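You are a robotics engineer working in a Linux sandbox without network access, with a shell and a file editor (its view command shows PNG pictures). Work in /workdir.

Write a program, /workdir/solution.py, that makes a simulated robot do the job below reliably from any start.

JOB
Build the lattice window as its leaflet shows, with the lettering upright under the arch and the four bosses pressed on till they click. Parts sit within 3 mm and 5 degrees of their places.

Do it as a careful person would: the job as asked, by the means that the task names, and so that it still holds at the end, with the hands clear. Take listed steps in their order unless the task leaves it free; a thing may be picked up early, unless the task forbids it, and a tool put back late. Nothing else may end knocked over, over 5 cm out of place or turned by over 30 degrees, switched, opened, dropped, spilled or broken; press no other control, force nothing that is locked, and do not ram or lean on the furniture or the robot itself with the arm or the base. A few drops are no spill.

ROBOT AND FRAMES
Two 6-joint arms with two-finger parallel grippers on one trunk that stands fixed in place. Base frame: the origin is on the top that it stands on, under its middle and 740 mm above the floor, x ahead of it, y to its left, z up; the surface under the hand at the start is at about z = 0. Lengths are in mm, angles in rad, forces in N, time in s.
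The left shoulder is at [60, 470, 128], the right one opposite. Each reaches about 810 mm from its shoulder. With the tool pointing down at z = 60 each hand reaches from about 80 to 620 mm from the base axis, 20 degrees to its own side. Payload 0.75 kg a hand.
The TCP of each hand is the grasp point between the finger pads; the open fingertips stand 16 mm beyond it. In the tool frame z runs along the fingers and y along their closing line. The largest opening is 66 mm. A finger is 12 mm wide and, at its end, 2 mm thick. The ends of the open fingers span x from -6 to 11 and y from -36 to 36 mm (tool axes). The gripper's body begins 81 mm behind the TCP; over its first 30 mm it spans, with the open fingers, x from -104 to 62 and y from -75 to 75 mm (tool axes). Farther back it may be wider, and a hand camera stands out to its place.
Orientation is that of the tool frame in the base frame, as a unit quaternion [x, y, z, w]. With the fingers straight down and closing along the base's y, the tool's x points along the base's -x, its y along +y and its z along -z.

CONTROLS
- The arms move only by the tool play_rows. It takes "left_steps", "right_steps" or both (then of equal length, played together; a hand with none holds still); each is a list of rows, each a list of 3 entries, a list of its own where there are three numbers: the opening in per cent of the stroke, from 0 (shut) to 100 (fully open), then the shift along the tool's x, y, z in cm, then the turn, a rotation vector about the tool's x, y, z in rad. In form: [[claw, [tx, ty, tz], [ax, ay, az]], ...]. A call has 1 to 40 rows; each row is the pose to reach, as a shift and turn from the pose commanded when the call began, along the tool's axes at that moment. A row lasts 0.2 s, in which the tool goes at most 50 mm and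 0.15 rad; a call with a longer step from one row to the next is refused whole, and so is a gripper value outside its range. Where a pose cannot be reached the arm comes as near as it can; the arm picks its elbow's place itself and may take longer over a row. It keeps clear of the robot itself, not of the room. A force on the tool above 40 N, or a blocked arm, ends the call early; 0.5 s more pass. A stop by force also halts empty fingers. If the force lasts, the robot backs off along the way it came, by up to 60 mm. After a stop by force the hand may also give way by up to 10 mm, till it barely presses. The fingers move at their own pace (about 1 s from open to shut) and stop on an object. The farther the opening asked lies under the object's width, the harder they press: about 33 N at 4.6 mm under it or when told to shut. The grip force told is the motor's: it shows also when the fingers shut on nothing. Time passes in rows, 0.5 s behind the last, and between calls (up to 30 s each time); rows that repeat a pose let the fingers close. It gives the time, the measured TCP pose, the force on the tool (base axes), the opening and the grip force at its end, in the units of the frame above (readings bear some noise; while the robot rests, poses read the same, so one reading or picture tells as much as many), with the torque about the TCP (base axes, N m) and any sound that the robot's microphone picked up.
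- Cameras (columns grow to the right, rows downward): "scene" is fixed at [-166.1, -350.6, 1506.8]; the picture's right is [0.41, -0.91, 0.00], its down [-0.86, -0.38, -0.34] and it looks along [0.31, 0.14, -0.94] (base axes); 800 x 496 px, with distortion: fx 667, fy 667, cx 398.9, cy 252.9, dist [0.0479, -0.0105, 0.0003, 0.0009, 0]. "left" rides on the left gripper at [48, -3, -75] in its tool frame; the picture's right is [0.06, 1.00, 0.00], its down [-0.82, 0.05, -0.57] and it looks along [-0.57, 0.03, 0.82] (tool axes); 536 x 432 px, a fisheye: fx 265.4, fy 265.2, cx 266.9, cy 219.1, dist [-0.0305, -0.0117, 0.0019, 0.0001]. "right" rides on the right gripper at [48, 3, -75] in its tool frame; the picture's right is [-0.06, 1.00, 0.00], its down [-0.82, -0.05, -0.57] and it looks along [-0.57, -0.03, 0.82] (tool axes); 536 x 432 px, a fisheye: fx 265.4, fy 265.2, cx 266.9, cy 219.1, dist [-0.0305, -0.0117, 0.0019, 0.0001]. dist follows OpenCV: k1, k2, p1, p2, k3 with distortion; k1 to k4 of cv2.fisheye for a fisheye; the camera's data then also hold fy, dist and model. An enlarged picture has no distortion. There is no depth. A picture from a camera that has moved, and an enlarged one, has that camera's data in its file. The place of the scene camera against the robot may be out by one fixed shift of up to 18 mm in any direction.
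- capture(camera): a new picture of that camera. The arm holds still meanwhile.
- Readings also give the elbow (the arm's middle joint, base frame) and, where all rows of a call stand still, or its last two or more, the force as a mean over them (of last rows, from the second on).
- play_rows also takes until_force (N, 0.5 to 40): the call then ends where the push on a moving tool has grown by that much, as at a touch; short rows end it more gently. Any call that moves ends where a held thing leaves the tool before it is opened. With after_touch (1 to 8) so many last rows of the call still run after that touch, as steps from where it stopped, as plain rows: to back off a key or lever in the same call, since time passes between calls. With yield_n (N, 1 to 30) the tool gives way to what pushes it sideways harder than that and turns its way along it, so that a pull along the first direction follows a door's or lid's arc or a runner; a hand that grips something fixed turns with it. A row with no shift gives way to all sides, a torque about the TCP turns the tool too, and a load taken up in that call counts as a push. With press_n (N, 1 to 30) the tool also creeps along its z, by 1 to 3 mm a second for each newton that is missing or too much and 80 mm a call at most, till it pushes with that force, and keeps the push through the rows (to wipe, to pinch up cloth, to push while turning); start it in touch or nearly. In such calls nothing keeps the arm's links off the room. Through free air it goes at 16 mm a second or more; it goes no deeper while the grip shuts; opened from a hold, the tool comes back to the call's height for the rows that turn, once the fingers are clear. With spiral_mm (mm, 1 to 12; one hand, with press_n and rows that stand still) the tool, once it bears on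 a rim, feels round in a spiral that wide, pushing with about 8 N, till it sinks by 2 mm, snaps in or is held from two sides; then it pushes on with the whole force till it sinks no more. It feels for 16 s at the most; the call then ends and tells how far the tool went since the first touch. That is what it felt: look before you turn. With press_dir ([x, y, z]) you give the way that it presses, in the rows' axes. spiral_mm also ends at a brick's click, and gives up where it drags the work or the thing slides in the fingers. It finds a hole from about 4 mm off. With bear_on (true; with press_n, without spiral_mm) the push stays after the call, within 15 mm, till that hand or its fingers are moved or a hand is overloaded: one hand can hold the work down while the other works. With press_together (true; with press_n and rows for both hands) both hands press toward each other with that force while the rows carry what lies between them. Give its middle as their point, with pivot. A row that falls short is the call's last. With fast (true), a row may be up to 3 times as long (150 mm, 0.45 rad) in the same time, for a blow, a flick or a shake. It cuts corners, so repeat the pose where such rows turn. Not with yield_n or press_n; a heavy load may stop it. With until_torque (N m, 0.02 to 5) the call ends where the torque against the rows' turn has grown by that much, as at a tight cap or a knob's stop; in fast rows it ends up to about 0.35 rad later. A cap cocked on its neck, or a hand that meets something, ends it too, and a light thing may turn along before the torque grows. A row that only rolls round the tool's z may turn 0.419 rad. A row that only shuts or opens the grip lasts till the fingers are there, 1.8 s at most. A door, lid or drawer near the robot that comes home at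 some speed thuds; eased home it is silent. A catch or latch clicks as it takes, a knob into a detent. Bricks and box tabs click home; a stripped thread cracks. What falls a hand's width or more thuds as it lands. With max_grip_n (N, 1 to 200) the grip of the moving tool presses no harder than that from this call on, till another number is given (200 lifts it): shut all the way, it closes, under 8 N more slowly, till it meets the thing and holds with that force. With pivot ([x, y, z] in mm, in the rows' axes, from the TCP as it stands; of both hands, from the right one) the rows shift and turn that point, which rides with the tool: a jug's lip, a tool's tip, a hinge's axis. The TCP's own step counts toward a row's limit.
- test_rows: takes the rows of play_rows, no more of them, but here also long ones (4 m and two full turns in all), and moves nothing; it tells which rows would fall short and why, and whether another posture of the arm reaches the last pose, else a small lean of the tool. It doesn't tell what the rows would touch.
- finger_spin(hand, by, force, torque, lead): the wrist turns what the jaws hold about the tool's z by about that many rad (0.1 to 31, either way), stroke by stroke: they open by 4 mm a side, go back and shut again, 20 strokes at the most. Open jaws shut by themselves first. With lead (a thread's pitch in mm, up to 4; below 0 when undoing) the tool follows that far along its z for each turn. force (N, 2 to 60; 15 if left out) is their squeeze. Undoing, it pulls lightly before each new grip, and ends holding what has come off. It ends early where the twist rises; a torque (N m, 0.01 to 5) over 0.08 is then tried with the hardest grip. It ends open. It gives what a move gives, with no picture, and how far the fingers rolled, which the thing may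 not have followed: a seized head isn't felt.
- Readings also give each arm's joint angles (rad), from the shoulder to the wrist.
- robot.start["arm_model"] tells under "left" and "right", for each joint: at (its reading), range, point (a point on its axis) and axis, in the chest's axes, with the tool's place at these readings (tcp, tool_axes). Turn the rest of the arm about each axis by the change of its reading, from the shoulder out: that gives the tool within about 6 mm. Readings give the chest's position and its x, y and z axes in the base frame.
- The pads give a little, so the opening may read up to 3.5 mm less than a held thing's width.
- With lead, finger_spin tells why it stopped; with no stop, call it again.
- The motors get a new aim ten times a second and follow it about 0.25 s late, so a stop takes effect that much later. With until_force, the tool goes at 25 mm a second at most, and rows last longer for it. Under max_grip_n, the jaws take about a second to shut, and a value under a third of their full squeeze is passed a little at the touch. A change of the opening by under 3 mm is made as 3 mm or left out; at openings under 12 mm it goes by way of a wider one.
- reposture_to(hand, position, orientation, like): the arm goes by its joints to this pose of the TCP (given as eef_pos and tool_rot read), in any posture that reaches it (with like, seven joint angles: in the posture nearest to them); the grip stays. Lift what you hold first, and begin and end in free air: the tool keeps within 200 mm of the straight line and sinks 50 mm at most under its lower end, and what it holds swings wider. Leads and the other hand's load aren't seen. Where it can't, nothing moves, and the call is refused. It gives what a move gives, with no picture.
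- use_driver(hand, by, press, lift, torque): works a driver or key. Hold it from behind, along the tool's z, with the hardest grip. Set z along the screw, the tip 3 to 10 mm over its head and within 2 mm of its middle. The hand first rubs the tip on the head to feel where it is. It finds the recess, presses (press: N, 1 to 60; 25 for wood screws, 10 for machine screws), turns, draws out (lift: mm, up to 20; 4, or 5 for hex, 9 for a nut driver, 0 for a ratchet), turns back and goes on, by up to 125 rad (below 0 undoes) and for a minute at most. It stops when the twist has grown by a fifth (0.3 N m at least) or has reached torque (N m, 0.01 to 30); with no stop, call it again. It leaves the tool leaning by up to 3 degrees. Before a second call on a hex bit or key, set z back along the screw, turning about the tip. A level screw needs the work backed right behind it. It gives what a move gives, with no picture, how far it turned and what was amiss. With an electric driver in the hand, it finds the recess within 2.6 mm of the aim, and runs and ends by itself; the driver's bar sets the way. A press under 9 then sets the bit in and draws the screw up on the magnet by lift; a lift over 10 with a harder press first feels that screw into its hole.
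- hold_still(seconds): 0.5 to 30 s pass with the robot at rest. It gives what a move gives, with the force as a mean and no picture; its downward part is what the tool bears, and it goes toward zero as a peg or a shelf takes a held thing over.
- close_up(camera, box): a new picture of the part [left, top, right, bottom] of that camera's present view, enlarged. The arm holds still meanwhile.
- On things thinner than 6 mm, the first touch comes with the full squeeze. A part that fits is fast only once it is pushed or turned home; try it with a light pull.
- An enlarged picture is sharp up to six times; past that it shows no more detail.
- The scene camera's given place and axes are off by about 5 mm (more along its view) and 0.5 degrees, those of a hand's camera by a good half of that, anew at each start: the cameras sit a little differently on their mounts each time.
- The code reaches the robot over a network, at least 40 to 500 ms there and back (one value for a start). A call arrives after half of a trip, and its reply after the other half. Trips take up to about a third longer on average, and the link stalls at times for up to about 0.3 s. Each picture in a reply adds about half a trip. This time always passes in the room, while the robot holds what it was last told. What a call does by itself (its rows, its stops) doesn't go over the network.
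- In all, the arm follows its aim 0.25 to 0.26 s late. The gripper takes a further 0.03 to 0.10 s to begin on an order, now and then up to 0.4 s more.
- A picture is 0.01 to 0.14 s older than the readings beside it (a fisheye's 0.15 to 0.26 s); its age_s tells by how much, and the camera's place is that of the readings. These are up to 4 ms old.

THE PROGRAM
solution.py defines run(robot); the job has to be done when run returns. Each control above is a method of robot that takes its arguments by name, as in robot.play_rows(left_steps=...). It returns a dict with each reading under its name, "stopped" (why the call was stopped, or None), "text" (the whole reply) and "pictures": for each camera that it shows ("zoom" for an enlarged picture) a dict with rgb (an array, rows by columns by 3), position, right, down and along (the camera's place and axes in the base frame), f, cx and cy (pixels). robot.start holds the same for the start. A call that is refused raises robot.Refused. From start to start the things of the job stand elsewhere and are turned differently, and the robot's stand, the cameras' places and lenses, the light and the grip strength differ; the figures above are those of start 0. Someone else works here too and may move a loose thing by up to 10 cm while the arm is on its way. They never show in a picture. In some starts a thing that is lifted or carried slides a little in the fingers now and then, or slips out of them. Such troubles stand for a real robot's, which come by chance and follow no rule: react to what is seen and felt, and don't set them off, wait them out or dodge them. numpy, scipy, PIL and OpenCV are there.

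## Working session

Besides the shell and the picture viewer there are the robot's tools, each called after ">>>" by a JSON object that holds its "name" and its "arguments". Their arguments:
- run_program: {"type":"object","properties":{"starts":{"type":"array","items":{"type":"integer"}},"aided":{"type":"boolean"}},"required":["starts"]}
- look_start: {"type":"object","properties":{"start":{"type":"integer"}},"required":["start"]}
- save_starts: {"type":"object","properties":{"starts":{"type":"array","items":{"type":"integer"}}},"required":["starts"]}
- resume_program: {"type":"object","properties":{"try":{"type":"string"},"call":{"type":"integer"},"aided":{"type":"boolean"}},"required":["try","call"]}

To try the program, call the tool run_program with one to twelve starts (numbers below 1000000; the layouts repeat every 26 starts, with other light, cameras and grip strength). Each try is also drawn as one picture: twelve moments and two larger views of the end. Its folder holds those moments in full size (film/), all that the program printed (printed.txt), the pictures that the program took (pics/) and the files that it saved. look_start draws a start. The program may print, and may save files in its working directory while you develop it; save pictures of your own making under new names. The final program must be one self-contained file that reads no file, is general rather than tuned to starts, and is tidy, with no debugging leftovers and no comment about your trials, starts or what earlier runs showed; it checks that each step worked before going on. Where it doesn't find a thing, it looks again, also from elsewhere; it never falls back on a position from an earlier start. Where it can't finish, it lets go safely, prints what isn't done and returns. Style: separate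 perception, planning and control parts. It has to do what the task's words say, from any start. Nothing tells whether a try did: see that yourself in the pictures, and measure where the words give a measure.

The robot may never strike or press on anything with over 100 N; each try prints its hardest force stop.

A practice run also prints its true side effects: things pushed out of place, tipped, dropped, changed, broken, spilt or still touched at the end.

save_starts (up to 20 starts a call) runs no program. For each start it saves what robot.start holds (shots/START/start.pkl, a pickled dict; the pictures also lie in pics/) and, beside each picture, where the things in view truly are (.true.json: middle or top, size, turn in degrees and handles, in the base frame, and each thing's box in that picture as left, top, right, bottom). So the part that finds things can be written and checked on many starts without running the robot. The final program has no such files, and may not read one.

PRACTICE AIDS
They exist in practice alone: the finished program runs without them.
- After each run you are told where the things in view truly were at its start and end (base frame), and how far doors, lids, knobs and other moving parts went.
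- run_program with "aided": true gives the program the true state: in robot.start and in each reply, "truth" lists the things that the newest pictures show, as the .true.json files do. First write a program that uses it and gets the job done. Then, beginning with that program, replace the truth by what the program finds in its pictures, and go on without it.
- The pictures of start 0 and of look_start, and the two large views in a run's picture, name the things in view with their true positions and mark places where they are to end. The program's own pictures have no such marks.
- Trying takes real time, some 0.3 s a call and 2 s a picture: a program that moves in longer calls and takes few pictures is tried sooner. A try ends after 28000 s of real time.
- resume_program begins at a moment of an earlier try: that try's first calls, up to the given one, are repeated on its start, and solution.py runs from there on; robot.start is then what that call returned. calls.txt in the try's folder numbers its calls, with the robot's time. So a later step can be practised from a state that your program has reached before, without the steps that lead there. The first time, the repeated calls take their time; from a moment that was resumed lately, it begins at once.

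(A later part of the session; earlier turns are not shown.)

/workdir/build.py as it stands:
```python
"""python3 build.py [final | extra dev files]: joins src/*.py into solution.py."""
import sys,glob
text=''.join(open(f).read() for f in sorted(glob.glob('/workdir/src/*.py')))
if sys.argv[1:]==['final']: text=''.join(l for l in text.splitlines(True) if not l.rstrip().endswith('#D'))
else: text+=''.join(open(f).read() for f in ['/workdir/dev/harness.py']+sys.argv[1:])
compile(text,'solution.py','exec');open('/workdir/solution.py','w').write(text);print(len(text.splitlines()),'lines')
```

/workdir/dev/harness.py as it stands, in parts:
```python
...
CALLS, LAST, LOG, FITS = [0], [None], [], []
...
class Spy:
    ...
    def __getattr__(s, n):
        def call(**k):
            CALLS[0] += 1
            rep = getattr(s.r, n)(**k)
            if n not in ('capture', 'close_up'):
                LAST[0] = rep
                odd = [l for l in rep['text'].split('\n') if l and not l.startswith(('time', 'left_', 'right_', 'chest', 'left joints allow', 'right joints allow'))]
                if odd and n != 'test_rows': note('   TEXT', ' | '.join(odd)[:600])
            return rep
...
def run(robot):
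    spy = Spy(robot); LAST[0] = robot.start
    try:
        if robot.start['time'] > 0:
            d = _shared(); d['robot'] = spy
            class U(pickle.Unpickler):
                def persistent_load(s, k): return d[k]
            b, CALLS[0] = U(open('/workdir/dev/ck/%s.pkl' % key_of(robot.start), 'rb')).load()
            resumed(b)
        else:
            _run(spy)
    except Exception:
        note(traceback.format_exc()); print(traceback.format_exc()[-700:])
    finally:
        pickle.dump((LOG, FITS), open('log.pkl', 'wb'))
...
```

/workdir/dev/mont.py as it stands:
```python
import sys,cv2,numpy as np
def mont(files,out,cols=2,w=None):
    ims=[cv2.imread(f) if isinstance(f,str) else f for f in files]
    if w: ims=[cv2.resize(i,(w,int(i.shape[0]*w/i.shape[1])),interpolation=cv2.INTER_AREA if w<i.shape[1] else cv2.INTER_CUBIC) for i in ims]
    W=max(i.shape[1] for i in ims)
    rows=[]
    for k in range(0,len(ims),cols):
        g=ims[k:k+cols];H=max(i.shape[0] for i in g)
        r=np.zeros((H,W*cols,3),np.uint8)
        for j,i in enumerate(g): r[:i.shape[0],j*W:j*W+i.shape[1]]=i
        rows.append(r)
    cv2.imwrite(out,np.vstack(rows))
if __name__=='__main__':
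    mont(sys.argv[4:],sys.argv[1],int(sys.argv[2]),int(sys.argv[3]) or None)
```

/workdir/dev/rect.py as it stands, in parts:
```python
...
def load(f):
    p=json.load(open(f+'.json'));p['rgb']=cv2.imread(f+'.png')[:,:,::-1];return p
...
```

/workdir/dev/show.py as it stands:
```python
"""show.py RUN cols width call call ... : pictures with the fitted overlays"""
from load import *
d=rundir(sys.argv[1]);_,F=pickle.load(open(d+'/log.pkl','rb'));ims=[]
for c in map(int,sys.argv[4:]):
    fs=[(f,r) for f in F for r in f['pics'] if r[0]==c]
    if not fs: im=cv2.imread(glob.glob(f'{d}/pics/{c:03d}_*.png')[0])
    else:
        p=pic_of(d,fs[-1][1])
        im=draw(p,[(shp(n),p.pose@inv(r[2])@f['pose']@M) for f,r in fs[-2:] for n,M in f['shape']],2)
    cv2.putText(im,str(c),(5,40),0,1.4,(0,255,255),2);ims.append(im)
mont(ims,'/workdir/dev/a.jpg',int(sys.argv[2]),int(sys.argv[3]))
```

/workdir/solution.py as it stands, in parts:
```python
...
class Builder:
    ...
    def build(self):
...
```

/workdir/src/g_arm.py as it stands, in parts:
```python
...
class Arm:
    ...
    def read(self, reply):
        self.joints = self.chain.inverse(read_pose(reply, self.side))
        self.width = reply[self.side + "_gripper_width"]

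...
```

>>> {"name": "run_program", "arguments": {"starts": [1,4], "aided": true}}

```text
start 1: the program ran to its end; ended at 778 s after 422 calls; force stops 1, the hardest at 50 N; side effects: win sill is still touched; win boss3 is still touched; picture: runs/009_start1/film.png
truly, at the start (base frame, mm): long lattice bar middle [282.0, 280.0, 8.0], turned 77.0 degrees; long lattice bar middle [81.0, 201.0, 8.0], turned -82.0 degrees; long lattice bar middle [154.0, 266.0, 8.0], turned -108.0 degrees; flowered lattice bar middle [479.0, -382.0, 8.0], turned 42.0 degrees; flowered lattice bar middle [156.0, 45.0, 8.0], turned 85.0 degrees; flowered lattice bar middle [247.0, -205.0, 8.0], turned -176.0 degrees; flowered lattice bar middle [254.0, -382.0, 8.0], turned -156.0 degrees; window jamb middle [189.0, -155.0, 8.0], turned 4.0 degrees; window jamb middle [276.0, -535.0, 8.0], turned -34.0 degrees; window sill middle [378.0, 333.0, 8.0], turned -89.0 degrees; arched lintel middle [459.0, 355.0, 8.0], turned -90.0 degrees; corner boss middle [471.0, 6.0, 8.0], turned -5.0 degrees; corner boss middle [464.0, -122.0, 8.0], turned -153.0 degrees; corner boss middle [314.0, -254.0, 8.0], turned -6.0 degrees; corner boss middle [455.0, -478.0, 8.0], turned 64.0 degrees; window frame middle [320.0, 0.0, 24.0], turned -90.0 degrees
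truly, at the end (base frame, mm): long lattice bar middle [282.0, -1.0, 14.0], turned 90.0 degrees; long lattice bar middle [359.0, -1.0, 14.0], turned -90.0 degrees; long lattice bar middle [321.0, -1.0, 14.0], turned -90.0 degrees; flowered lattice bar middle [320.0, 19.0, 14.0], turned 0.0 degrees; flowered lattice bar middle [321.0, 56.0, 14.0], turned -179.0 degrees; flowered lattice bar middle [321.0, -20.0, 14.0], turned -180.0 degrees; flowered lattice bar middle [321.0, -58.0, 14.0], turned -180.0 degrees; window jamb middle [321.0, -104.0, 30.0], turned 0.0 degrees; window jamb middle [321.0, 102.0, 30.0], turned -180.0 degrees; window sill middle [237.0, -2.0, 31.0], turned -90.0 degrees; arched lintel middle [417.0, 0.0, 30.0], turned -90.0 degrees; corner boss middle [471.0, 6.0, 8.0], turned -5.0 degrees; corner boss middle [464.0, -122.0, 8.0], turned -153.0 degrees; corner boss middle [237.0, -104.0, 48.0], turned 21.0 degrees; corner boss middle [455.0, -478.0, 8.0], turned 64.0 degrees; window frame middle [320.0, -1.0, 24.0], turned -90.0 degrees
in sweep(self.chain, a, b, step)], free)
    ~~~~~~~~~~~^^^^^^^^^^^^^^^^^^^^^^^^^^^^^^^^^^^^^^^^^^^^^^^^^^^^^^^^^^^^^^^^^^^^^^^^^^^^^^^^^^^^^^^^^^
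  File "solution.py", line 962, in follow
    self.send(commands[first:first + 40])
    ~~~~~~~~~^^^^^^^^^^^^^^^^^^^^^^^^^^^^
  File "solution.py", line 1212, in send
    try: return _send(s, c, **k)
                ~~~~~^^^^^^^^^^^
  File "solution.py", line 943, in send
    raise Mishap(f"the {self.side} arm was stopped: {reply['stopped']}")
<run_path>.Mishap: the right arm was stopped: stopped in row 3 (right hand): the force on the tool passed its limit at 50 N (the readings are from after the stop); the commanded pose is now the measured one

start 4: the program ran to its end; ended at 191 s after 92 calls; force stops 0; side effects: none; picture: runs/009_start4/film.png
truly, at the start (base frame, mm): long lattice bar middle [130.0, 274.0, 8.0], turned -102.0 degrees; long lattice bar middle [278.0, 266.0, 8.0], turned 92.0 degrees; long lattice bar middle [213.0, 239.0, 8.0], turned -89.0 degrees; flowered lattice bar middle [305.0, -190.0, 8.0], turned 0.0 degrees; flowered lattice bar middle [263.0, -241.0, 8.0], turned 9.0 degrees; flowered lattice bar middle [357.0, -298.0, 8.0], turned 1.0 degrees; flowered lattice bar middle [183.0, -339.0, 8.0], turned -7.0 degrees; window jamb middle [437.0, -415.0, 8.0], turned -23.0 degrees; window jamb middle [300.0, -550.0, 8.0], turned 163.0 degrees; window sill middle [365.0, 329.0, 8.0], turned -90.0 degrees; arched lintel middle [453.0, 293.0, 8.0], turned -93.0 degrees; corner boss middle [357.0, -156.0, 8.0], turned -5.0 degrees; corner boss middle [649.0, -302.0, 8.0], turned 158.0 degrees; corner boss middle [427.0, -166.0, 8.0], turned 88.0 degrees; corner boss middle [187.0, -121.0, 8.0], turned 111.0 degrees; window frame middle [320.0, 0.0, 24.0], turned -90.0 degrees
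truly, at the end (base frame, mm): long lattice bar middle [55.0, 209.0, 8.0], turned -103.0 degrees; long lattice bar middle [282.0, -1.0, 14.0], turned 90.0 degrees; long lattice bar middle [213.0, 239.0, 8.0], turned -89.0 degrees; flowered lattice bar middle [305.0, -190.0, 8.0], turned 0.0 degrees; flowered lattice bar middle [263.0, -241.0, 8.0], turned 9.0 degrees; flowered lattice bar middle [357.0, -298.0, 8.0], turned 1.0 degrees; flowered lattice bar middle [183.0, -339.0, 8.0], turned -7.0 degrees; window jamb middle [437.0, -415.0, 8.0], turned -23.0 degrees; window jamb middle [300.0, -550.0, 8.0], turned 163.0 degrees; window sill middle [365.0, 329.0, 8.0], turned -90.0 degrees; arched lintel middle [453.0, 293.0, 8.0], turned -93.0 degrees; corner boss middle [357.0, -156.0, 8.0], turned -5.0 degrees; corner boss middle [649.0, -302.0, 8.0], turned 158.0 degrees; corner boss middle [427.0, -166.0, 8.0], turned 88.0 degrees; corner boss middle [187.0, -121.0, 8.0], turned 111.0 degrees; window frame middle [320.0, -1.0, 24.0], turned -90.0 degrees
Traceback (most recent call last):
  File "solution.py", line 1264, in run
    _run(spy)
    ~~~~^^^^^
  File "solution.py", line 1187, in run
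    builder.build()
    ~~~~~~~~~~~~~^^
  File "solution.py", line 1175, in build
    held = self.pick(arm, move.part, move.grip)
  File "solution.py", line 1093, in pick
    self.relocate(arm, part, 1.5)
    ~~~~~~~~~~~~~^^^^^^^^^^^^^^^^
  File "solution.py", line 1068, in relocate
    raise Mishap(f"the {part.kind} is not where it was")
<run_path>.Mishap: the long bar is not where it was
```

```bash
cd /workdir
sed -n '1,75p' runs/009_start1/notes.txt | cut -c1-170; echo ...; grep -E "MOVE|SEATED|peck|down|width|TEXT|press" runs/009_start1/notes.txt | cut -c1-250 | tail -n +11
```

```text
4   frame 0.72 1062.60 [ 10.2 5.2 3.6 4.6 -26.2 -49.2]
6   frame 0.72 937.15 [-2.7 2.3 -0.2 3.7 5. 0.3]
8   frame 0.70 909.25 [-0.4 -0.6 -0. 4.6 1.1 2.5]
10   frame 0.70 1023.15 [-0.8 0.2 -0.2 2.9 1.9 1. ]
12   frame 0.75 905.90 [ 0.6 0.3 -0.2 -0.6 -0.6 2.1]
14   frame 0.75 836.15 [ 0.2 -0.5 -0.1 -1.4 -0.3 -1.8]
16   frame 0.72 992.90 [-0.2 0.2 0.1 -1.8 0.7 -0.9]
18   frame 0.74 1035.95 [ 0.1 -0. 0. -1. 1.4 1.3]
20   frame 0.74 941.20 [-0. 0. -0.3 1. 2.2 0.4]
22   frame 0.71 806.55 [0. 0. 0. 2.6 1.2 0.8]
25   frame 0.77 1051.60 [ -1.6 -3.7 0.1 -13.4 7.2 -8.8]
27   frame 0.77 980.05 [ 0.9 1.1 -0.2 0.7 -1.4 -1.2]
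29   frame 0.75 958.65 [ 1. 0.9 0.1 -1.1 -6.3 1.9]
31   frame 0.75 889.60 [ 0.1 -0.7 0. 1.9 -0.9 -1.6]
33   frame 0.86 732.75 [ 0.5 -0.8 -0.2 0.4 -6.4 -4.9]
35   frame 0.77 842.55 [ 0.3 0.5 0.3 2.5 -0.2 3.1]
37   frame 0.74 985.90 [-0.1 0. 0.3 -0.1 0.2 0.6]
39   frame 0.69 1066.45 [-0. -0.1 0.1 4.3 0.1 2.4]
41   frame 0.78 881.85 [-0.1 0.3 0.2 1.1 -0.8 -0.1]
43   frame 0.74 962.10 [ 0.1 -0.1 0.1 0.2 0.1 -0.6]
44 CHECKPOINT t 97.00 cpu 11.61
44 MOVE long bar left 0.04 seat 0 from [282. 280.] to [282. -0.] grip 0.00 0.00
46   part 0.73 220.05 [ 0.2 -0.8 -0.1 -0.5 -0.4 -2.6]
47    appr [-1.4 -0.5] 1.61 -1.02 -0.88 [-0.6 -1.5 5.9 9.6 -7.8 -5.4]
48    appr [-0.4 0. ] 0.43 -0.10 0.05 [ 0.7 1.3 -1.5 -0. 3.5 0.4]
49   part 0.66 207.00 [ 0.2 0.1 0.2 0.4 -0. 0.2]
50   at grip [-0.9 0.6 0.2 2.1 2.5 -0.5]
51   width 11.20 [-0.7 0.4 0.5 2.1 2.5 -0.5]
53   held 0.71 189.00 [ 0.6 -0.4 0.5 5. 12.4 0.1]
55   frame 0.74 438.90 [ 0.1 0.2 0.2 4.9 0.3 -0.4]
55   held 0.76 163.00 [ 0.3 0.3 0.4 -3. -16.5 -1.7]
56    appr [-0.5 -0.6] 1.14 -0.62 0.12 [ 0.6 5.4 -8.8 1.4 7.9 4.7]
57   frame 0.71 315.15 [-0. 0. 0.2 3.3 0.5 1.2]
58   held 0.82 187.00 [ 0.2 -0.1 0.1 0.3 4.3 -0.8]
59    appr [-0.4 1.4] 1.63 -4.33 -4.01 [ -0.7 0.5 13.6 -0. -12.4 -3.9]
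60    appr [-0.3 -0.4] 0.70 -0.86 -0.28 [-0.5 0.3 1.4 3.2 -3.3 1. ]
61    appr [-0.9 -0.1] 1.13 -0.70 -0.38 [ 2.5 0.2 1.6 -2.6 -1.3 5.7]
62    appr [ 0.6 -0.1] 0.90 1.48 1.77 [-2.5 0.1 -5.9 3.9 6.1 -6.8]
63    appr [-0.3 -0.9] 1.29 0.20 0.54 [ 3.3 1.8 -4.5 -5.3 1.9 10. ]
64    appr [-0.1 0.3] 0.39 -1.24 -0.65 [ 0.5 1.9 -0.2 -2. 0.6 -0.7]
64   hover [ 0.3 0. 18.1 -0.6 -2.9 -1.7]
65   peck [-0.4 -0.6 14.2 -2. 1.3 -3.2]
68    appr [ 0.2 -0.2] 0.57 2.49 2.81 [-0.3 -0.3 -8.7 -0. 10.6 -3.5]
69    appr [-0.1 0.4] 0.50 -2.02 -0.01 [ -3.5 -6.2 14.5 7.7 -15.7 -3.2]
70   frame 0.71 314.35 [-0.2 -0.1 -0.1 3.6 -1.5 -1. ]
71   held 0.82 184.60 [-0.1 -0. 0.1 0.2 -3. -1.7]
72    appr [-0.2 -0.9] 1.07 1.22 1.43 [ 1.8 0.1 -4.8 -2.1 2.8 5.1]
73    appr [0.1 0.6] 0.70 0.73 0.88 [-1.2 -1.6 0.1 1.3 2.7 -4.5]
74    appr [0.6 0.3] 0.84 0.03 0.18 [-2. 1.1 -2.4 1.3 2.5 -3.9]
75    appr [-0.4 -0.5] 0.75 -0.93 -0.45 [ 1. -0.2 2.8 -0.1 -5.1 2.3]
76    appr [-0.2 0.3] 0.36 0.08 0.80 [ 2. -0.5 -0.4 -5.3 2.4 3.4]
76   hover [ 0.3 0.1 19.4 -3.9 -3.4 0. ]
77   peck [ 0.8 0.2 11.1 -2.5 -4.8 2.6]
78   down [ 0.3 -0.1 0.6 -5.2 -1.9 2.2]
83   frame 0.71 750.40 [ 0.2 -0.3 -0. -0.6 -1. -0.7]
83  SEATED 0.89 199.05 [ 0.4 0.4 0.2 0.3 -10.9 -2.7]
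84 CHECKPOINT t 169.20 cpu 13.37
84 MOVE long bar left 0.10 seat 1 from [154. 266.] to [320. 0.] grip 0.00 0.00
86   part 0.66 219.05 [ 0.5 0.1 -0.1 -0.6 0.1 -3.8]
87    appr [0.8 0.1] 0.84 0.31 0.42 [-2.4 -1.5 -0.1 -1.8 -0.7 -1.7]
88   part 0.68 208.00 [0.1 0.4 0.4 0.3 0.4 0.1]
89   at grip [ 0.4 0.1 0.2 -1.9 -1.3 1.3]
90   width 11.20 [ 0.9 -0.3 0.9 -0.2 -0.1 1.3]
92   held 0.68 185.00 [ 1. 0.4 1.3 -6.3 1.1 1.6]
94   frame 0.74 480.70 [-0.2 0.1 -0.1 1.5 2. 1. ]
94   held 0.74 161.00 [-0.4 -0.2 0.3 4.8 4.1 -2.2]
95    appr [-0.7 -0.7] 1.46 -0.21 0.18 [-1.1 3.4 -6.2 7.3 5. -8.1]
96   frame 0.74 382.38 [ 0. 0.3 0.3 -1.2 0. 0. ]
97   held 0.77 185.00 [ 0.3 0.1 -0.1 -0.9 -2.2 -0.4]
98    appr [-0.7 -0.4] 1.36 -1.40 -1.32 [ 1.5 1.9 1.2 -0.2 -2.7 7.1]
99    appr [0. 1.] 1.15 -1.85 -0.88 [-0.5 2.3 0.5 -1.1 2. -6. ]
100    appr [0.2 0. ] 0.52 -0.35 0.03 [ 0.4 1.5 -2.3 -2.2 1.6 3.6]
100   hover [-0. 0.2 18.8 1.4 1.8 2.9]
101   peck [-0.2 0. 12. 4.1 -1.1 2.6]
102   down [ 0.2 0.2 -0.2 4. -1.1 2.2]
...
107  SEATED 0.88 196.50 [ 0.5 0.3 0.2 -0.8 6.5 -1.5]
108 MOVE long bar left 0.35 seat 2 from [ 81. 201.] to [358. 0.] grip 0.00 0.15
114   width 11.20 [ 0.1 0.7 -0.2 -5.7 -0.2 -10.9]
130   peck [-0.5 -0.7 13.5 -1.5 -4.7 -1.4]
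131   down [-0.3 -0.5 0.9 -3. -6.2 -1.9]
136  SEATED 0.89 176.60 [-0.3 0.4 0.9 -0.3 11.8 -1.1]
137 MOVE flowered bar left 0.03 seat 0 from [156. 45.] to [320. 57.] grip -19.00 0.00
143   width 11.20 [ 0.5 0.3 1.5 0.1 1.6 -1.1]
155   peck [-1.1 0.2 14. -1.5 0.7 -2.5]
162   peck [-0.1 -0.1 10.4 -1. -1.9 -3.8]
163   down [-0.6 0.9 0.4 3.1 -0.1 -4.1]
168  SEATED 0.91 152.65 [-0.6 -0. 0.3 0. -3.7 6.3]
169 MOVE flowered bar right 0.04 seat 3 from [ 254. -382.] to [320. -57.] grip -19.00 0.00
177   width 11.20 [ 0.2 -0.1 0.3 -0.4 1.1 -4.7]
189   peck [-1.5 0.2 16.1 -3.2 7.1 -0.5]
198   peck [-0.1 0.1 12. 1.2 -1.1 -2.2]
199   down [-0.5 -0.3 3.2 -2.8 -0.8 -0.6]
209   peck [-0.3 -0.3 10.6 -0.1 -3.6 -3.1]
210   down [-0.5 -0.2 0.5 0.1 -1.5 -1.5]
215  SEATED 0.86 157.15 [ -0.5 -0.1 0.8 0.2 -13.2 0.8]
216 MOVE flowered bar right 0.06 seat 2 from [ 247. -205.] to [320. -19.] grip -19.00 0.00
222   width 11.20 [-0.6 -1.8 1.9 6.2 -2.3 -0.5]
231   peck [-0.5 -0.1 12.7 -5.5 3.6 -0.3]
232   down [-0.4 -0.2 0.7 -5.4 3.7 1.2]
237  SEATED 0.88 160.85 [ -0.4 -0.2 0.5 0.2 -12.9 -3.3]
238 MOVE flowered bar right 0.14 seat 1 from [ 479. -382.] to [320. 19.] grip -19.00 0.00
245   width 11.20 [ 0.3 0.2 3.3 -1.6 0.8 1.7]
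255   peck [ 0.5 0.2 10.6 -3.1 -1.6 -2.1]
256   down [ 0.7 0.1 0.3 0.9 -1.8 -2.5]
261  SEATED 0.86 177.55 [-0. 0.4 0.4 -0.2 0.5 -1.4]
262 MOVE jamb right 0.07 seat 1 from [ 189. -155.] to [ 320. -103.] grip 0.00 0.00
268   width 25.20 [-0.7 -0.4 1.9 1.6 -1. 2.6]
281   peck [ 0.5 0.1 20.3 1.6 -1.5 -2.7]
282   down [ 0.4 0.1 1.1 1.4 -1.7 -3.5]
287  SEATED 0.87 623.10 [ 1.1 0.4 0.2 2.6 5.1 -2.2]
288 MOVE jamb right 5.08 seat None from [ 276. -535.] to [130. 0.] grip 0.00 0.00
295   width 25.20 [ 0.7 -0.8 -1. -3.1 0.3 -5.3]
304 MOVE jamb left 0.03 seat 0 from [130. 0.] to [320. 103.] grip 0.00 0.00
311   width 25.20 [ 0.5 0.9 1.5 -7.1 0.8 -0.4]
325   peck [-0.8 -0.2 20.3 -3.8 1.9 -5.2]
326   down [-1. -0. 0.5 0.4 3.6 -2. ]
331  SEATED 0.90 599.60 [-0.8 -0.1 0.3 1.9 -1.9 -2.8]
332 MOVE sill left 0.04 seat 0 from [378. 333.] to [236. -0.] grip 0.00 0.00
339   width 25.60 [0.5 0.3 2.3 1.1 2.4 0.4]
350   peck [ 0.5 0.3 13.5 2.4 -2.4 1.5]
351   down [ 0.4 0.3 1. 2.2 -2.5 1.1]
356  SEATED 0.89 547.40 [ 0.8 0.2 0.7 0. 14.3 -2.3]
357 MOVE lintel left 1.34 seat 0 from [447. 355.] to [404. 0.] grip 0.00 0.28
363   width 49.20 [-0. -0.2 1.2 1.1 -1.6 -0.2]
377   peck [-0.5 0.4 17.3 4.4 -1. -1.3]
392   peck [-0.6 -0. 11. -0.6 5. 0.3]
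393   down [-0.3 0.7 0.3 2.1 2.1 0.3]
398  SEATED 0.89 747.70 [-0.1 0.3 -0.2 -4.3 0.7 1.1]
399 MOVE boss right 0.00 seat 2 from [ 314. -254.] to [ 236. -103.] grip 0.00 0.00
406   width 21.60 [-0.2 0.6 1.3 -0.2 -2. -6.4]
418   peck [-0.2 0.1 4.1 1.9 -0.1 1.7]
419   down [ 0. 0.3 1.9 4.2 -1.8 3.3]
420   press [ 0.8 1.4 -0.4 12. -12.7 3.1] [-1.0, -1.2, 21.3]
421   press [ 1.1 1.6 -1.2 16.5 -16. 1.3] [-3.1, -3.2, 35.2]
422    TEXT stops so far: 1, the hardest at 50 N | stopped in row 3 (right hand): the force on the tool passed its limit at 50 N (the readings are from after the stop); the commanded pose is now the measured one
```

View /workdir/runs/009_start1/film.png

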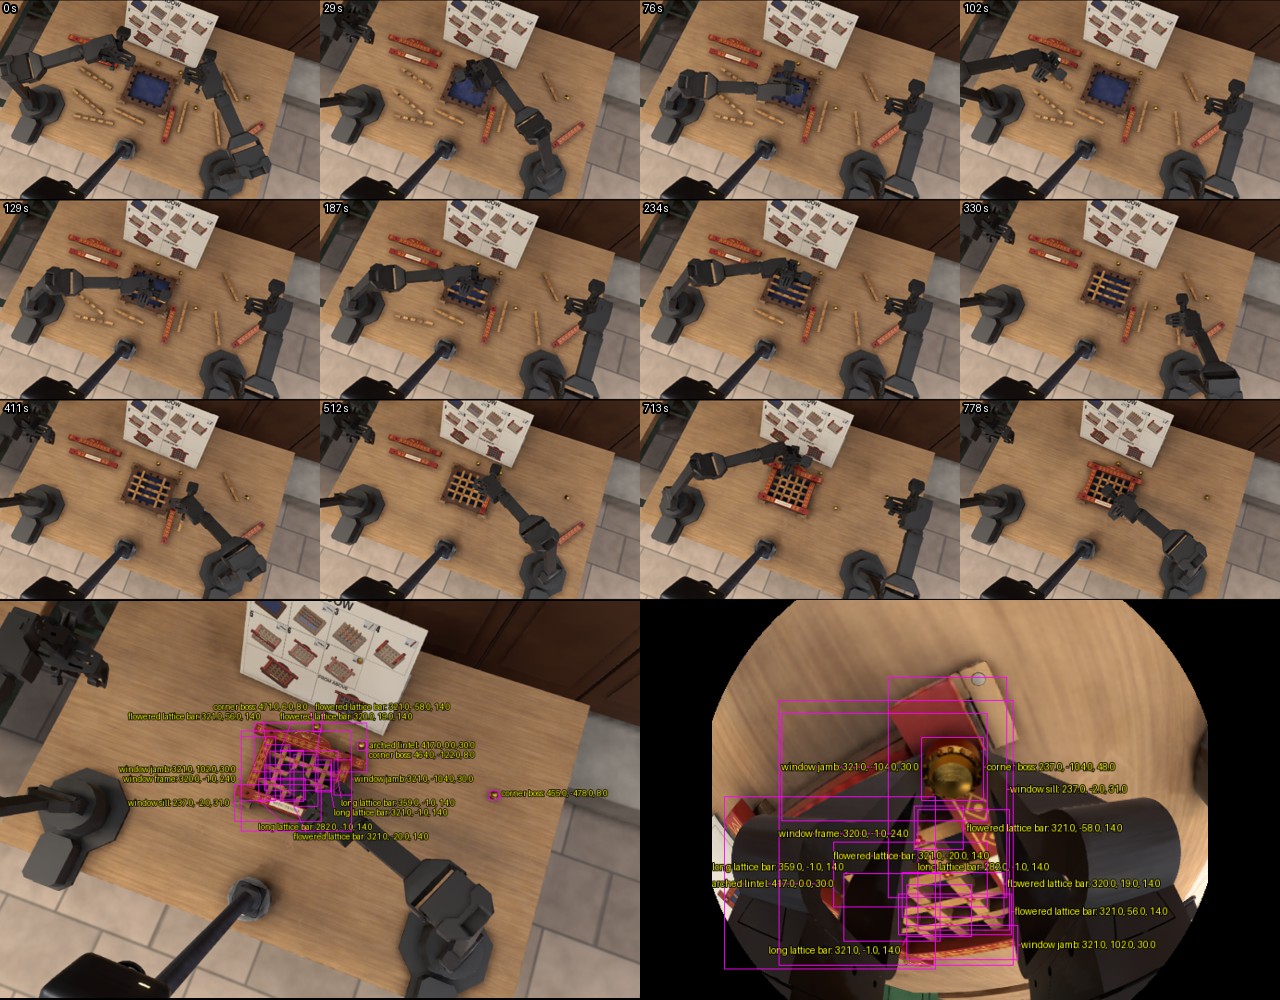

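```bash
cd /workdir && tail -32 runs/009_start1/notes.txt | head -0; grep -A28 "399 MOVE" runs/009_start1/notes.txt | cut -c1-150; ls runs/009_start1/film runs/009_start1/pics | tail -22 | tr '\n' ' '; ls runs/009_start1/film; python3 dev/show.py 009_start1 3 660 408 410 413 57 58 356 || true; ls -la --time-style=full-iso runs/009_start1 | head -12
```

```text
399 MOVE boss right 0.00 seat 2 from [ 314. -254.] to [ 236. -103.] grip 0.00 0.00
402   part 0.63 83.00 [ 0.1 1. -1.1 0.1 -0.1 0. ]
403    appr [ 1. -0.4] 1.36 0.68 1.13 [ 1.9 0.5 -4.4 -10.2 5.7 -1.4]
404   part 0.69 83.00 [ 0. 0.1 -0.7 0.7 -0.6 0. ]
405   at grip [-0.3 -0.6 1.1 4.9 -4.3 -6.4]
406   width 21.60 [-0.2 0.6 1.3 -0.2 -2. -6.4]
408   held 0.75 46.00 [-0.3 0.4 0.6 4.7 -2.7 -0. ]
410   frame 0.60 314.55 [0.6 0.7 0.5 3.9 3.1 3.7]
410   held 0.62 45.00 [-0. -0.1 0.6 6.5 -6.3 0. ]
411    appr [ 0.1 -0.8] 0.79 -1.33 -1.12 [ 2.7 2.6 0.7 -7.9 1. 6.6]
412   frame 0.60 273.26 [-0.1 0.4 -0.2 -0. 0.7 2.8]
413   held 0.73 45.00 [-0.2 0.1 0.2 -6.2 6.8 -0. ]
414    appr [ 0. -1.] 0.98 -0.07 0.07 [-0.8 -5.5 8.4 -0.6 -7.6 -1.4]
415    appr [-0. 0.8] 0.86 0.36 0.44 [ 1.4 3.2 -6.3 -0.9 5.6 -0.3]
416    appr [ 0.3 -0.5] 0.64 -0.03 0.02 [-0.3 -0.5 0.9 -2. 0.5 3. ]
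417    appr [0.3 0.4] 0.54 -0.94 -0.86 [ 0.3 4.4 -3.3 -0.9 1.4 -1.3]
417   hover [ 0.4 0.3 11.1 -2.3 1.4 2. ]
418   peck [-0.2 0.1 4.1 1.9 -0.1 1.7]
419   down [ 0. 0.3 1.9 4.2 -1.8 3.3]
420   press [ 0.8 1.4 -0.4 12. -12.7 3.1] [-1.0, -1.2, 21.3]
421   press [ 1.1 1.6 -1.2 16.5 -16. 1.3] [-3.1, -3.2, 35.2]
422    TEXT stops so far: 1, the hardest at 50 N | stopped in row 3 (right hand): the force on the tool passed its limit at 50 N (the readings are fro
422 Traceback (most recent call last):
  File "solution.py", line 1264, in run
    _run(spy)
    ~~~~^^^^^
  File "solution.py", line 1187, in run
    builder.build()
    ~~~~~~~~~~~~~^^
417_zoom.json 417_zoom.png 425_left.json 425_left.png 429_left.json 429_left.png 430_zoom.json 430_zoom.png 446_left.json 446_left.png 450_right.json 450_right.png 452_right.json 452_right.png 457_zoom.json 457_zoom.png 459_right.json 459_right.png 461_right.json 461_right.png 462_zoom.json 462_zoom.png 00_0s.png
01_29s.png
02_76s.png
03_102s.png
04_129s.png
05_187s.png
06_234s.png
07_330s.png
08_411s.png
09_512s.png
10_713s.png
11_778s.png
total 2160
drwxr-xr-x  4 agent agent    4096 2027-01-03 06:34:47.036484032 +0000 .
drwxr-xr-x 14 agent agent    4096 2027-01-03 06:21:32.188519728 +0000 ..
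-rw-r--r--  1 agent agent    8930 1970-01-01 00:00:00.000000000 +0000 calls.txt
drwxr-xr-x  2 agent agent    4096 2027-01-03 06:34:46.980484035 +0000 film
-rw-r--r--  1 agent agent 1632240 1970-01-01 00:00:00.000000000 +0000 film.png
-rw-r--r--  1 agent agent  446936 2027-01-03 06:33:31.480487425 +0000 log.pkl
-rw-r--r--  1 agent agent   21082 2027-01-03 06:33:31.456487426 +0000 notes.txt
drwxr-xr-x  2 agent agent   12288 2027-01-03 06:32:56.564586576 +0000 pics
-rw-r--r--  1 agent agent     701 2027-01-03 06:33:31.460487426 +0000 printed.txt
-rw-r--r--  1 agent agent   60398 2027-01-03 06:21:31.709675264 +0000 solution.pyTraceback (most recent call last):
  File "/workdir/dev/show.py", line 8, in <module>
    p=pic_of(d,fs[-1][1])
  File "/workdir/dev/load.py", line 28, in pic_of
    f=[f for f in glob.glob(f'{d}/pics/{call:03d}_*.png')][0]
      ~~~~~~~~~~~~~~~~~~~~~~~~~~~~~~~~~~~~~~~~~~~~~~~~~~~~^^^
IndexError: list index out of range
```

View /workdir/dev/a.jpg

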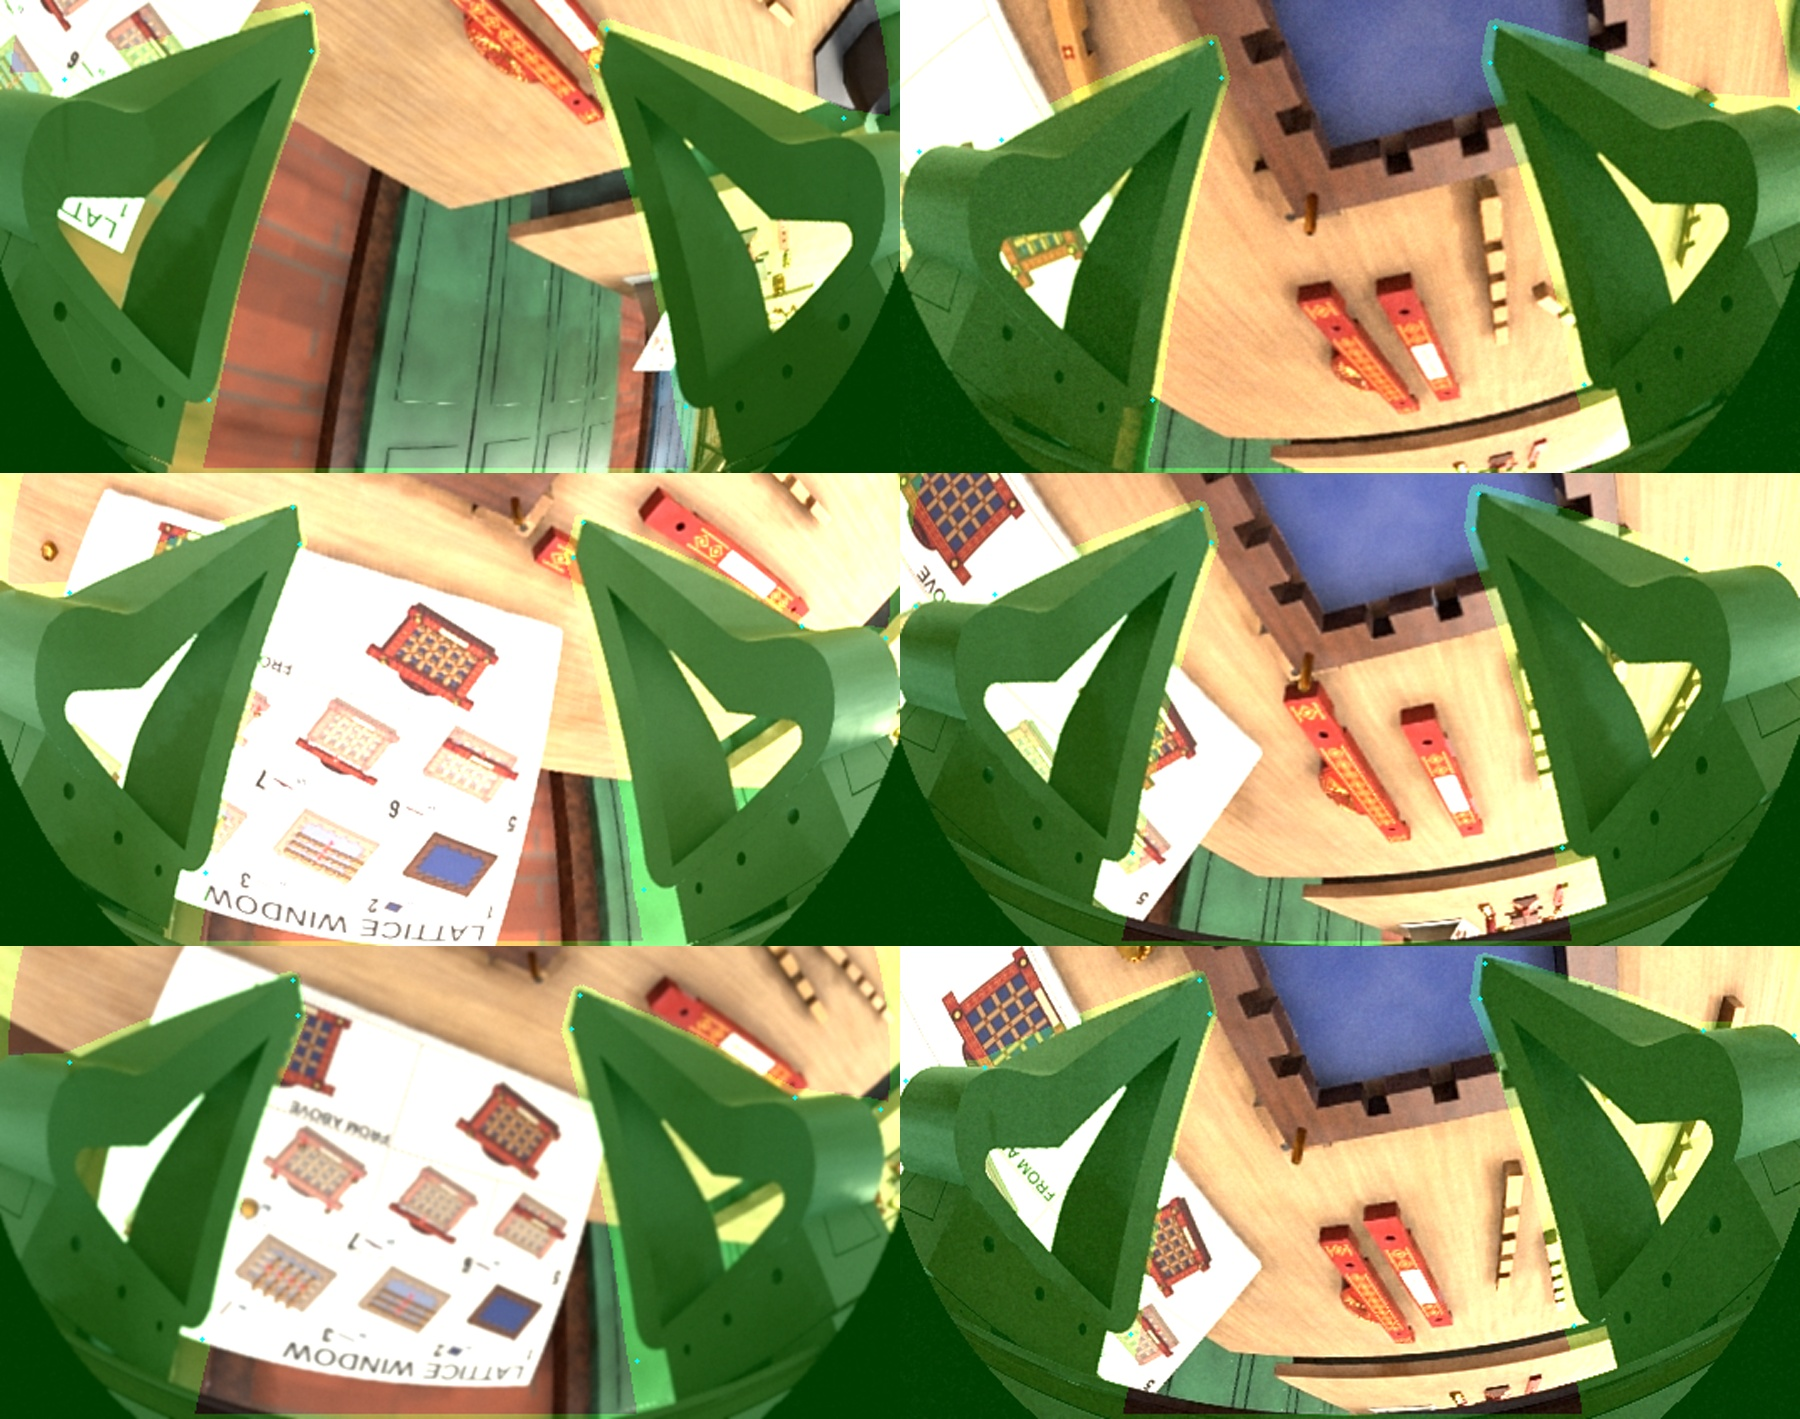

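```bash
cd /workdir && python3 - <<'E'
p='dev/load.py';s=open(p).read()
s=s.replace("    f=[f for f in glob.glob(f'{d}/pics/{call:03d}_*.png')][0]\n","    f=file_of(d,call)\n")
s+='''def file_of(d,call): return f'{d}/own/{call}.png'
if os.path.exists('/workdir/dev/a.jpg'): os.remove('/workdir/dev/a.jpg')
'''
open(p,'w').write(s)
p='dev/show.py';s=open(p).read()
s=s.replace("glob.glob(f'{d}/pics/{c:03d}_*.png')[0]","file_of(d,c)");open(p,'w').write(s)
p='dev/harness.py';s=open(p).read()
s=s.replace("            if n not in ('capture', 'close_up'):\n","""            if n in ('capture', 'close_up'):
                os.makedirs('own', exist_ok=True)
                cv2.imwrite('own/%d.png' % CALLS[0], rep['pictures'][k['camera'] if n == 'capture' else 'zoom']['rgb'][:, :, ::-1], [cv2.IMWRITE_PNG_COMPRESSION, 1])
            else:
""").replace("print(traceback.format_exc()[-700:])","print(traceback.format_exc()[-200:])")
open(p,'w').write(s)
import glob,os,shutil
for d in glob.glob('runs/009*'):
    calls=[l.split()[0] for l in open(d+'/calls.txt') if 'capture' in l or 'close_up' in l]
    fs=sorted(glob.glob(d+'/pics/*.png'))[3:];print(len(calls),len(fs));os.makedirs(d+'/own',exist_ok=True)
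    for c,f in zip(calls,fs):shutil.copy(f,f'{d}/own/{c}.png')
E
python3 dev/show.py 009_start1 3 660 408 410 413 57 58 356; grep -B3 -A6 "84 CHECK\|MOVE" runs/009_start4/notes.txt | tail -12 | cut -c1-150
```

```text
122 122
32 32
52   held 0.72 187.00 [-0.4 -0.5 0.4 -0.1 12.2 7.7]
--
87   frame 0.73 793.45 [ 0.9 0.2 0.2 1. -0.8 1.5]
87  SEATED 0.86 200.50 [ 0.3 -0.1 0.3 0.7 -7.9 -1.3]
88 CHECKPOINT t 183.20 cpu 12.31
88 MOVE long bar left 0.36 seat 1 from [130. 274.] to [320. 0.] grip 0.00 0.00
90   part 0.56 221.20 [-0.4 0.6 0.2 0.5 0.5 -6.5]
91    appr [0.1 0.5] 0.58 0.85 0.95 [ 1.2 -2.8 -1.3 -3.6 5.9 4.6]
92   part 0.00 212.15 [-0.1 -1. -0.1 0.1 0.1 -1.4]
92 Traceback (most recent call last):
  File "solution.py", line 1264, in run
    _run(spy)
```

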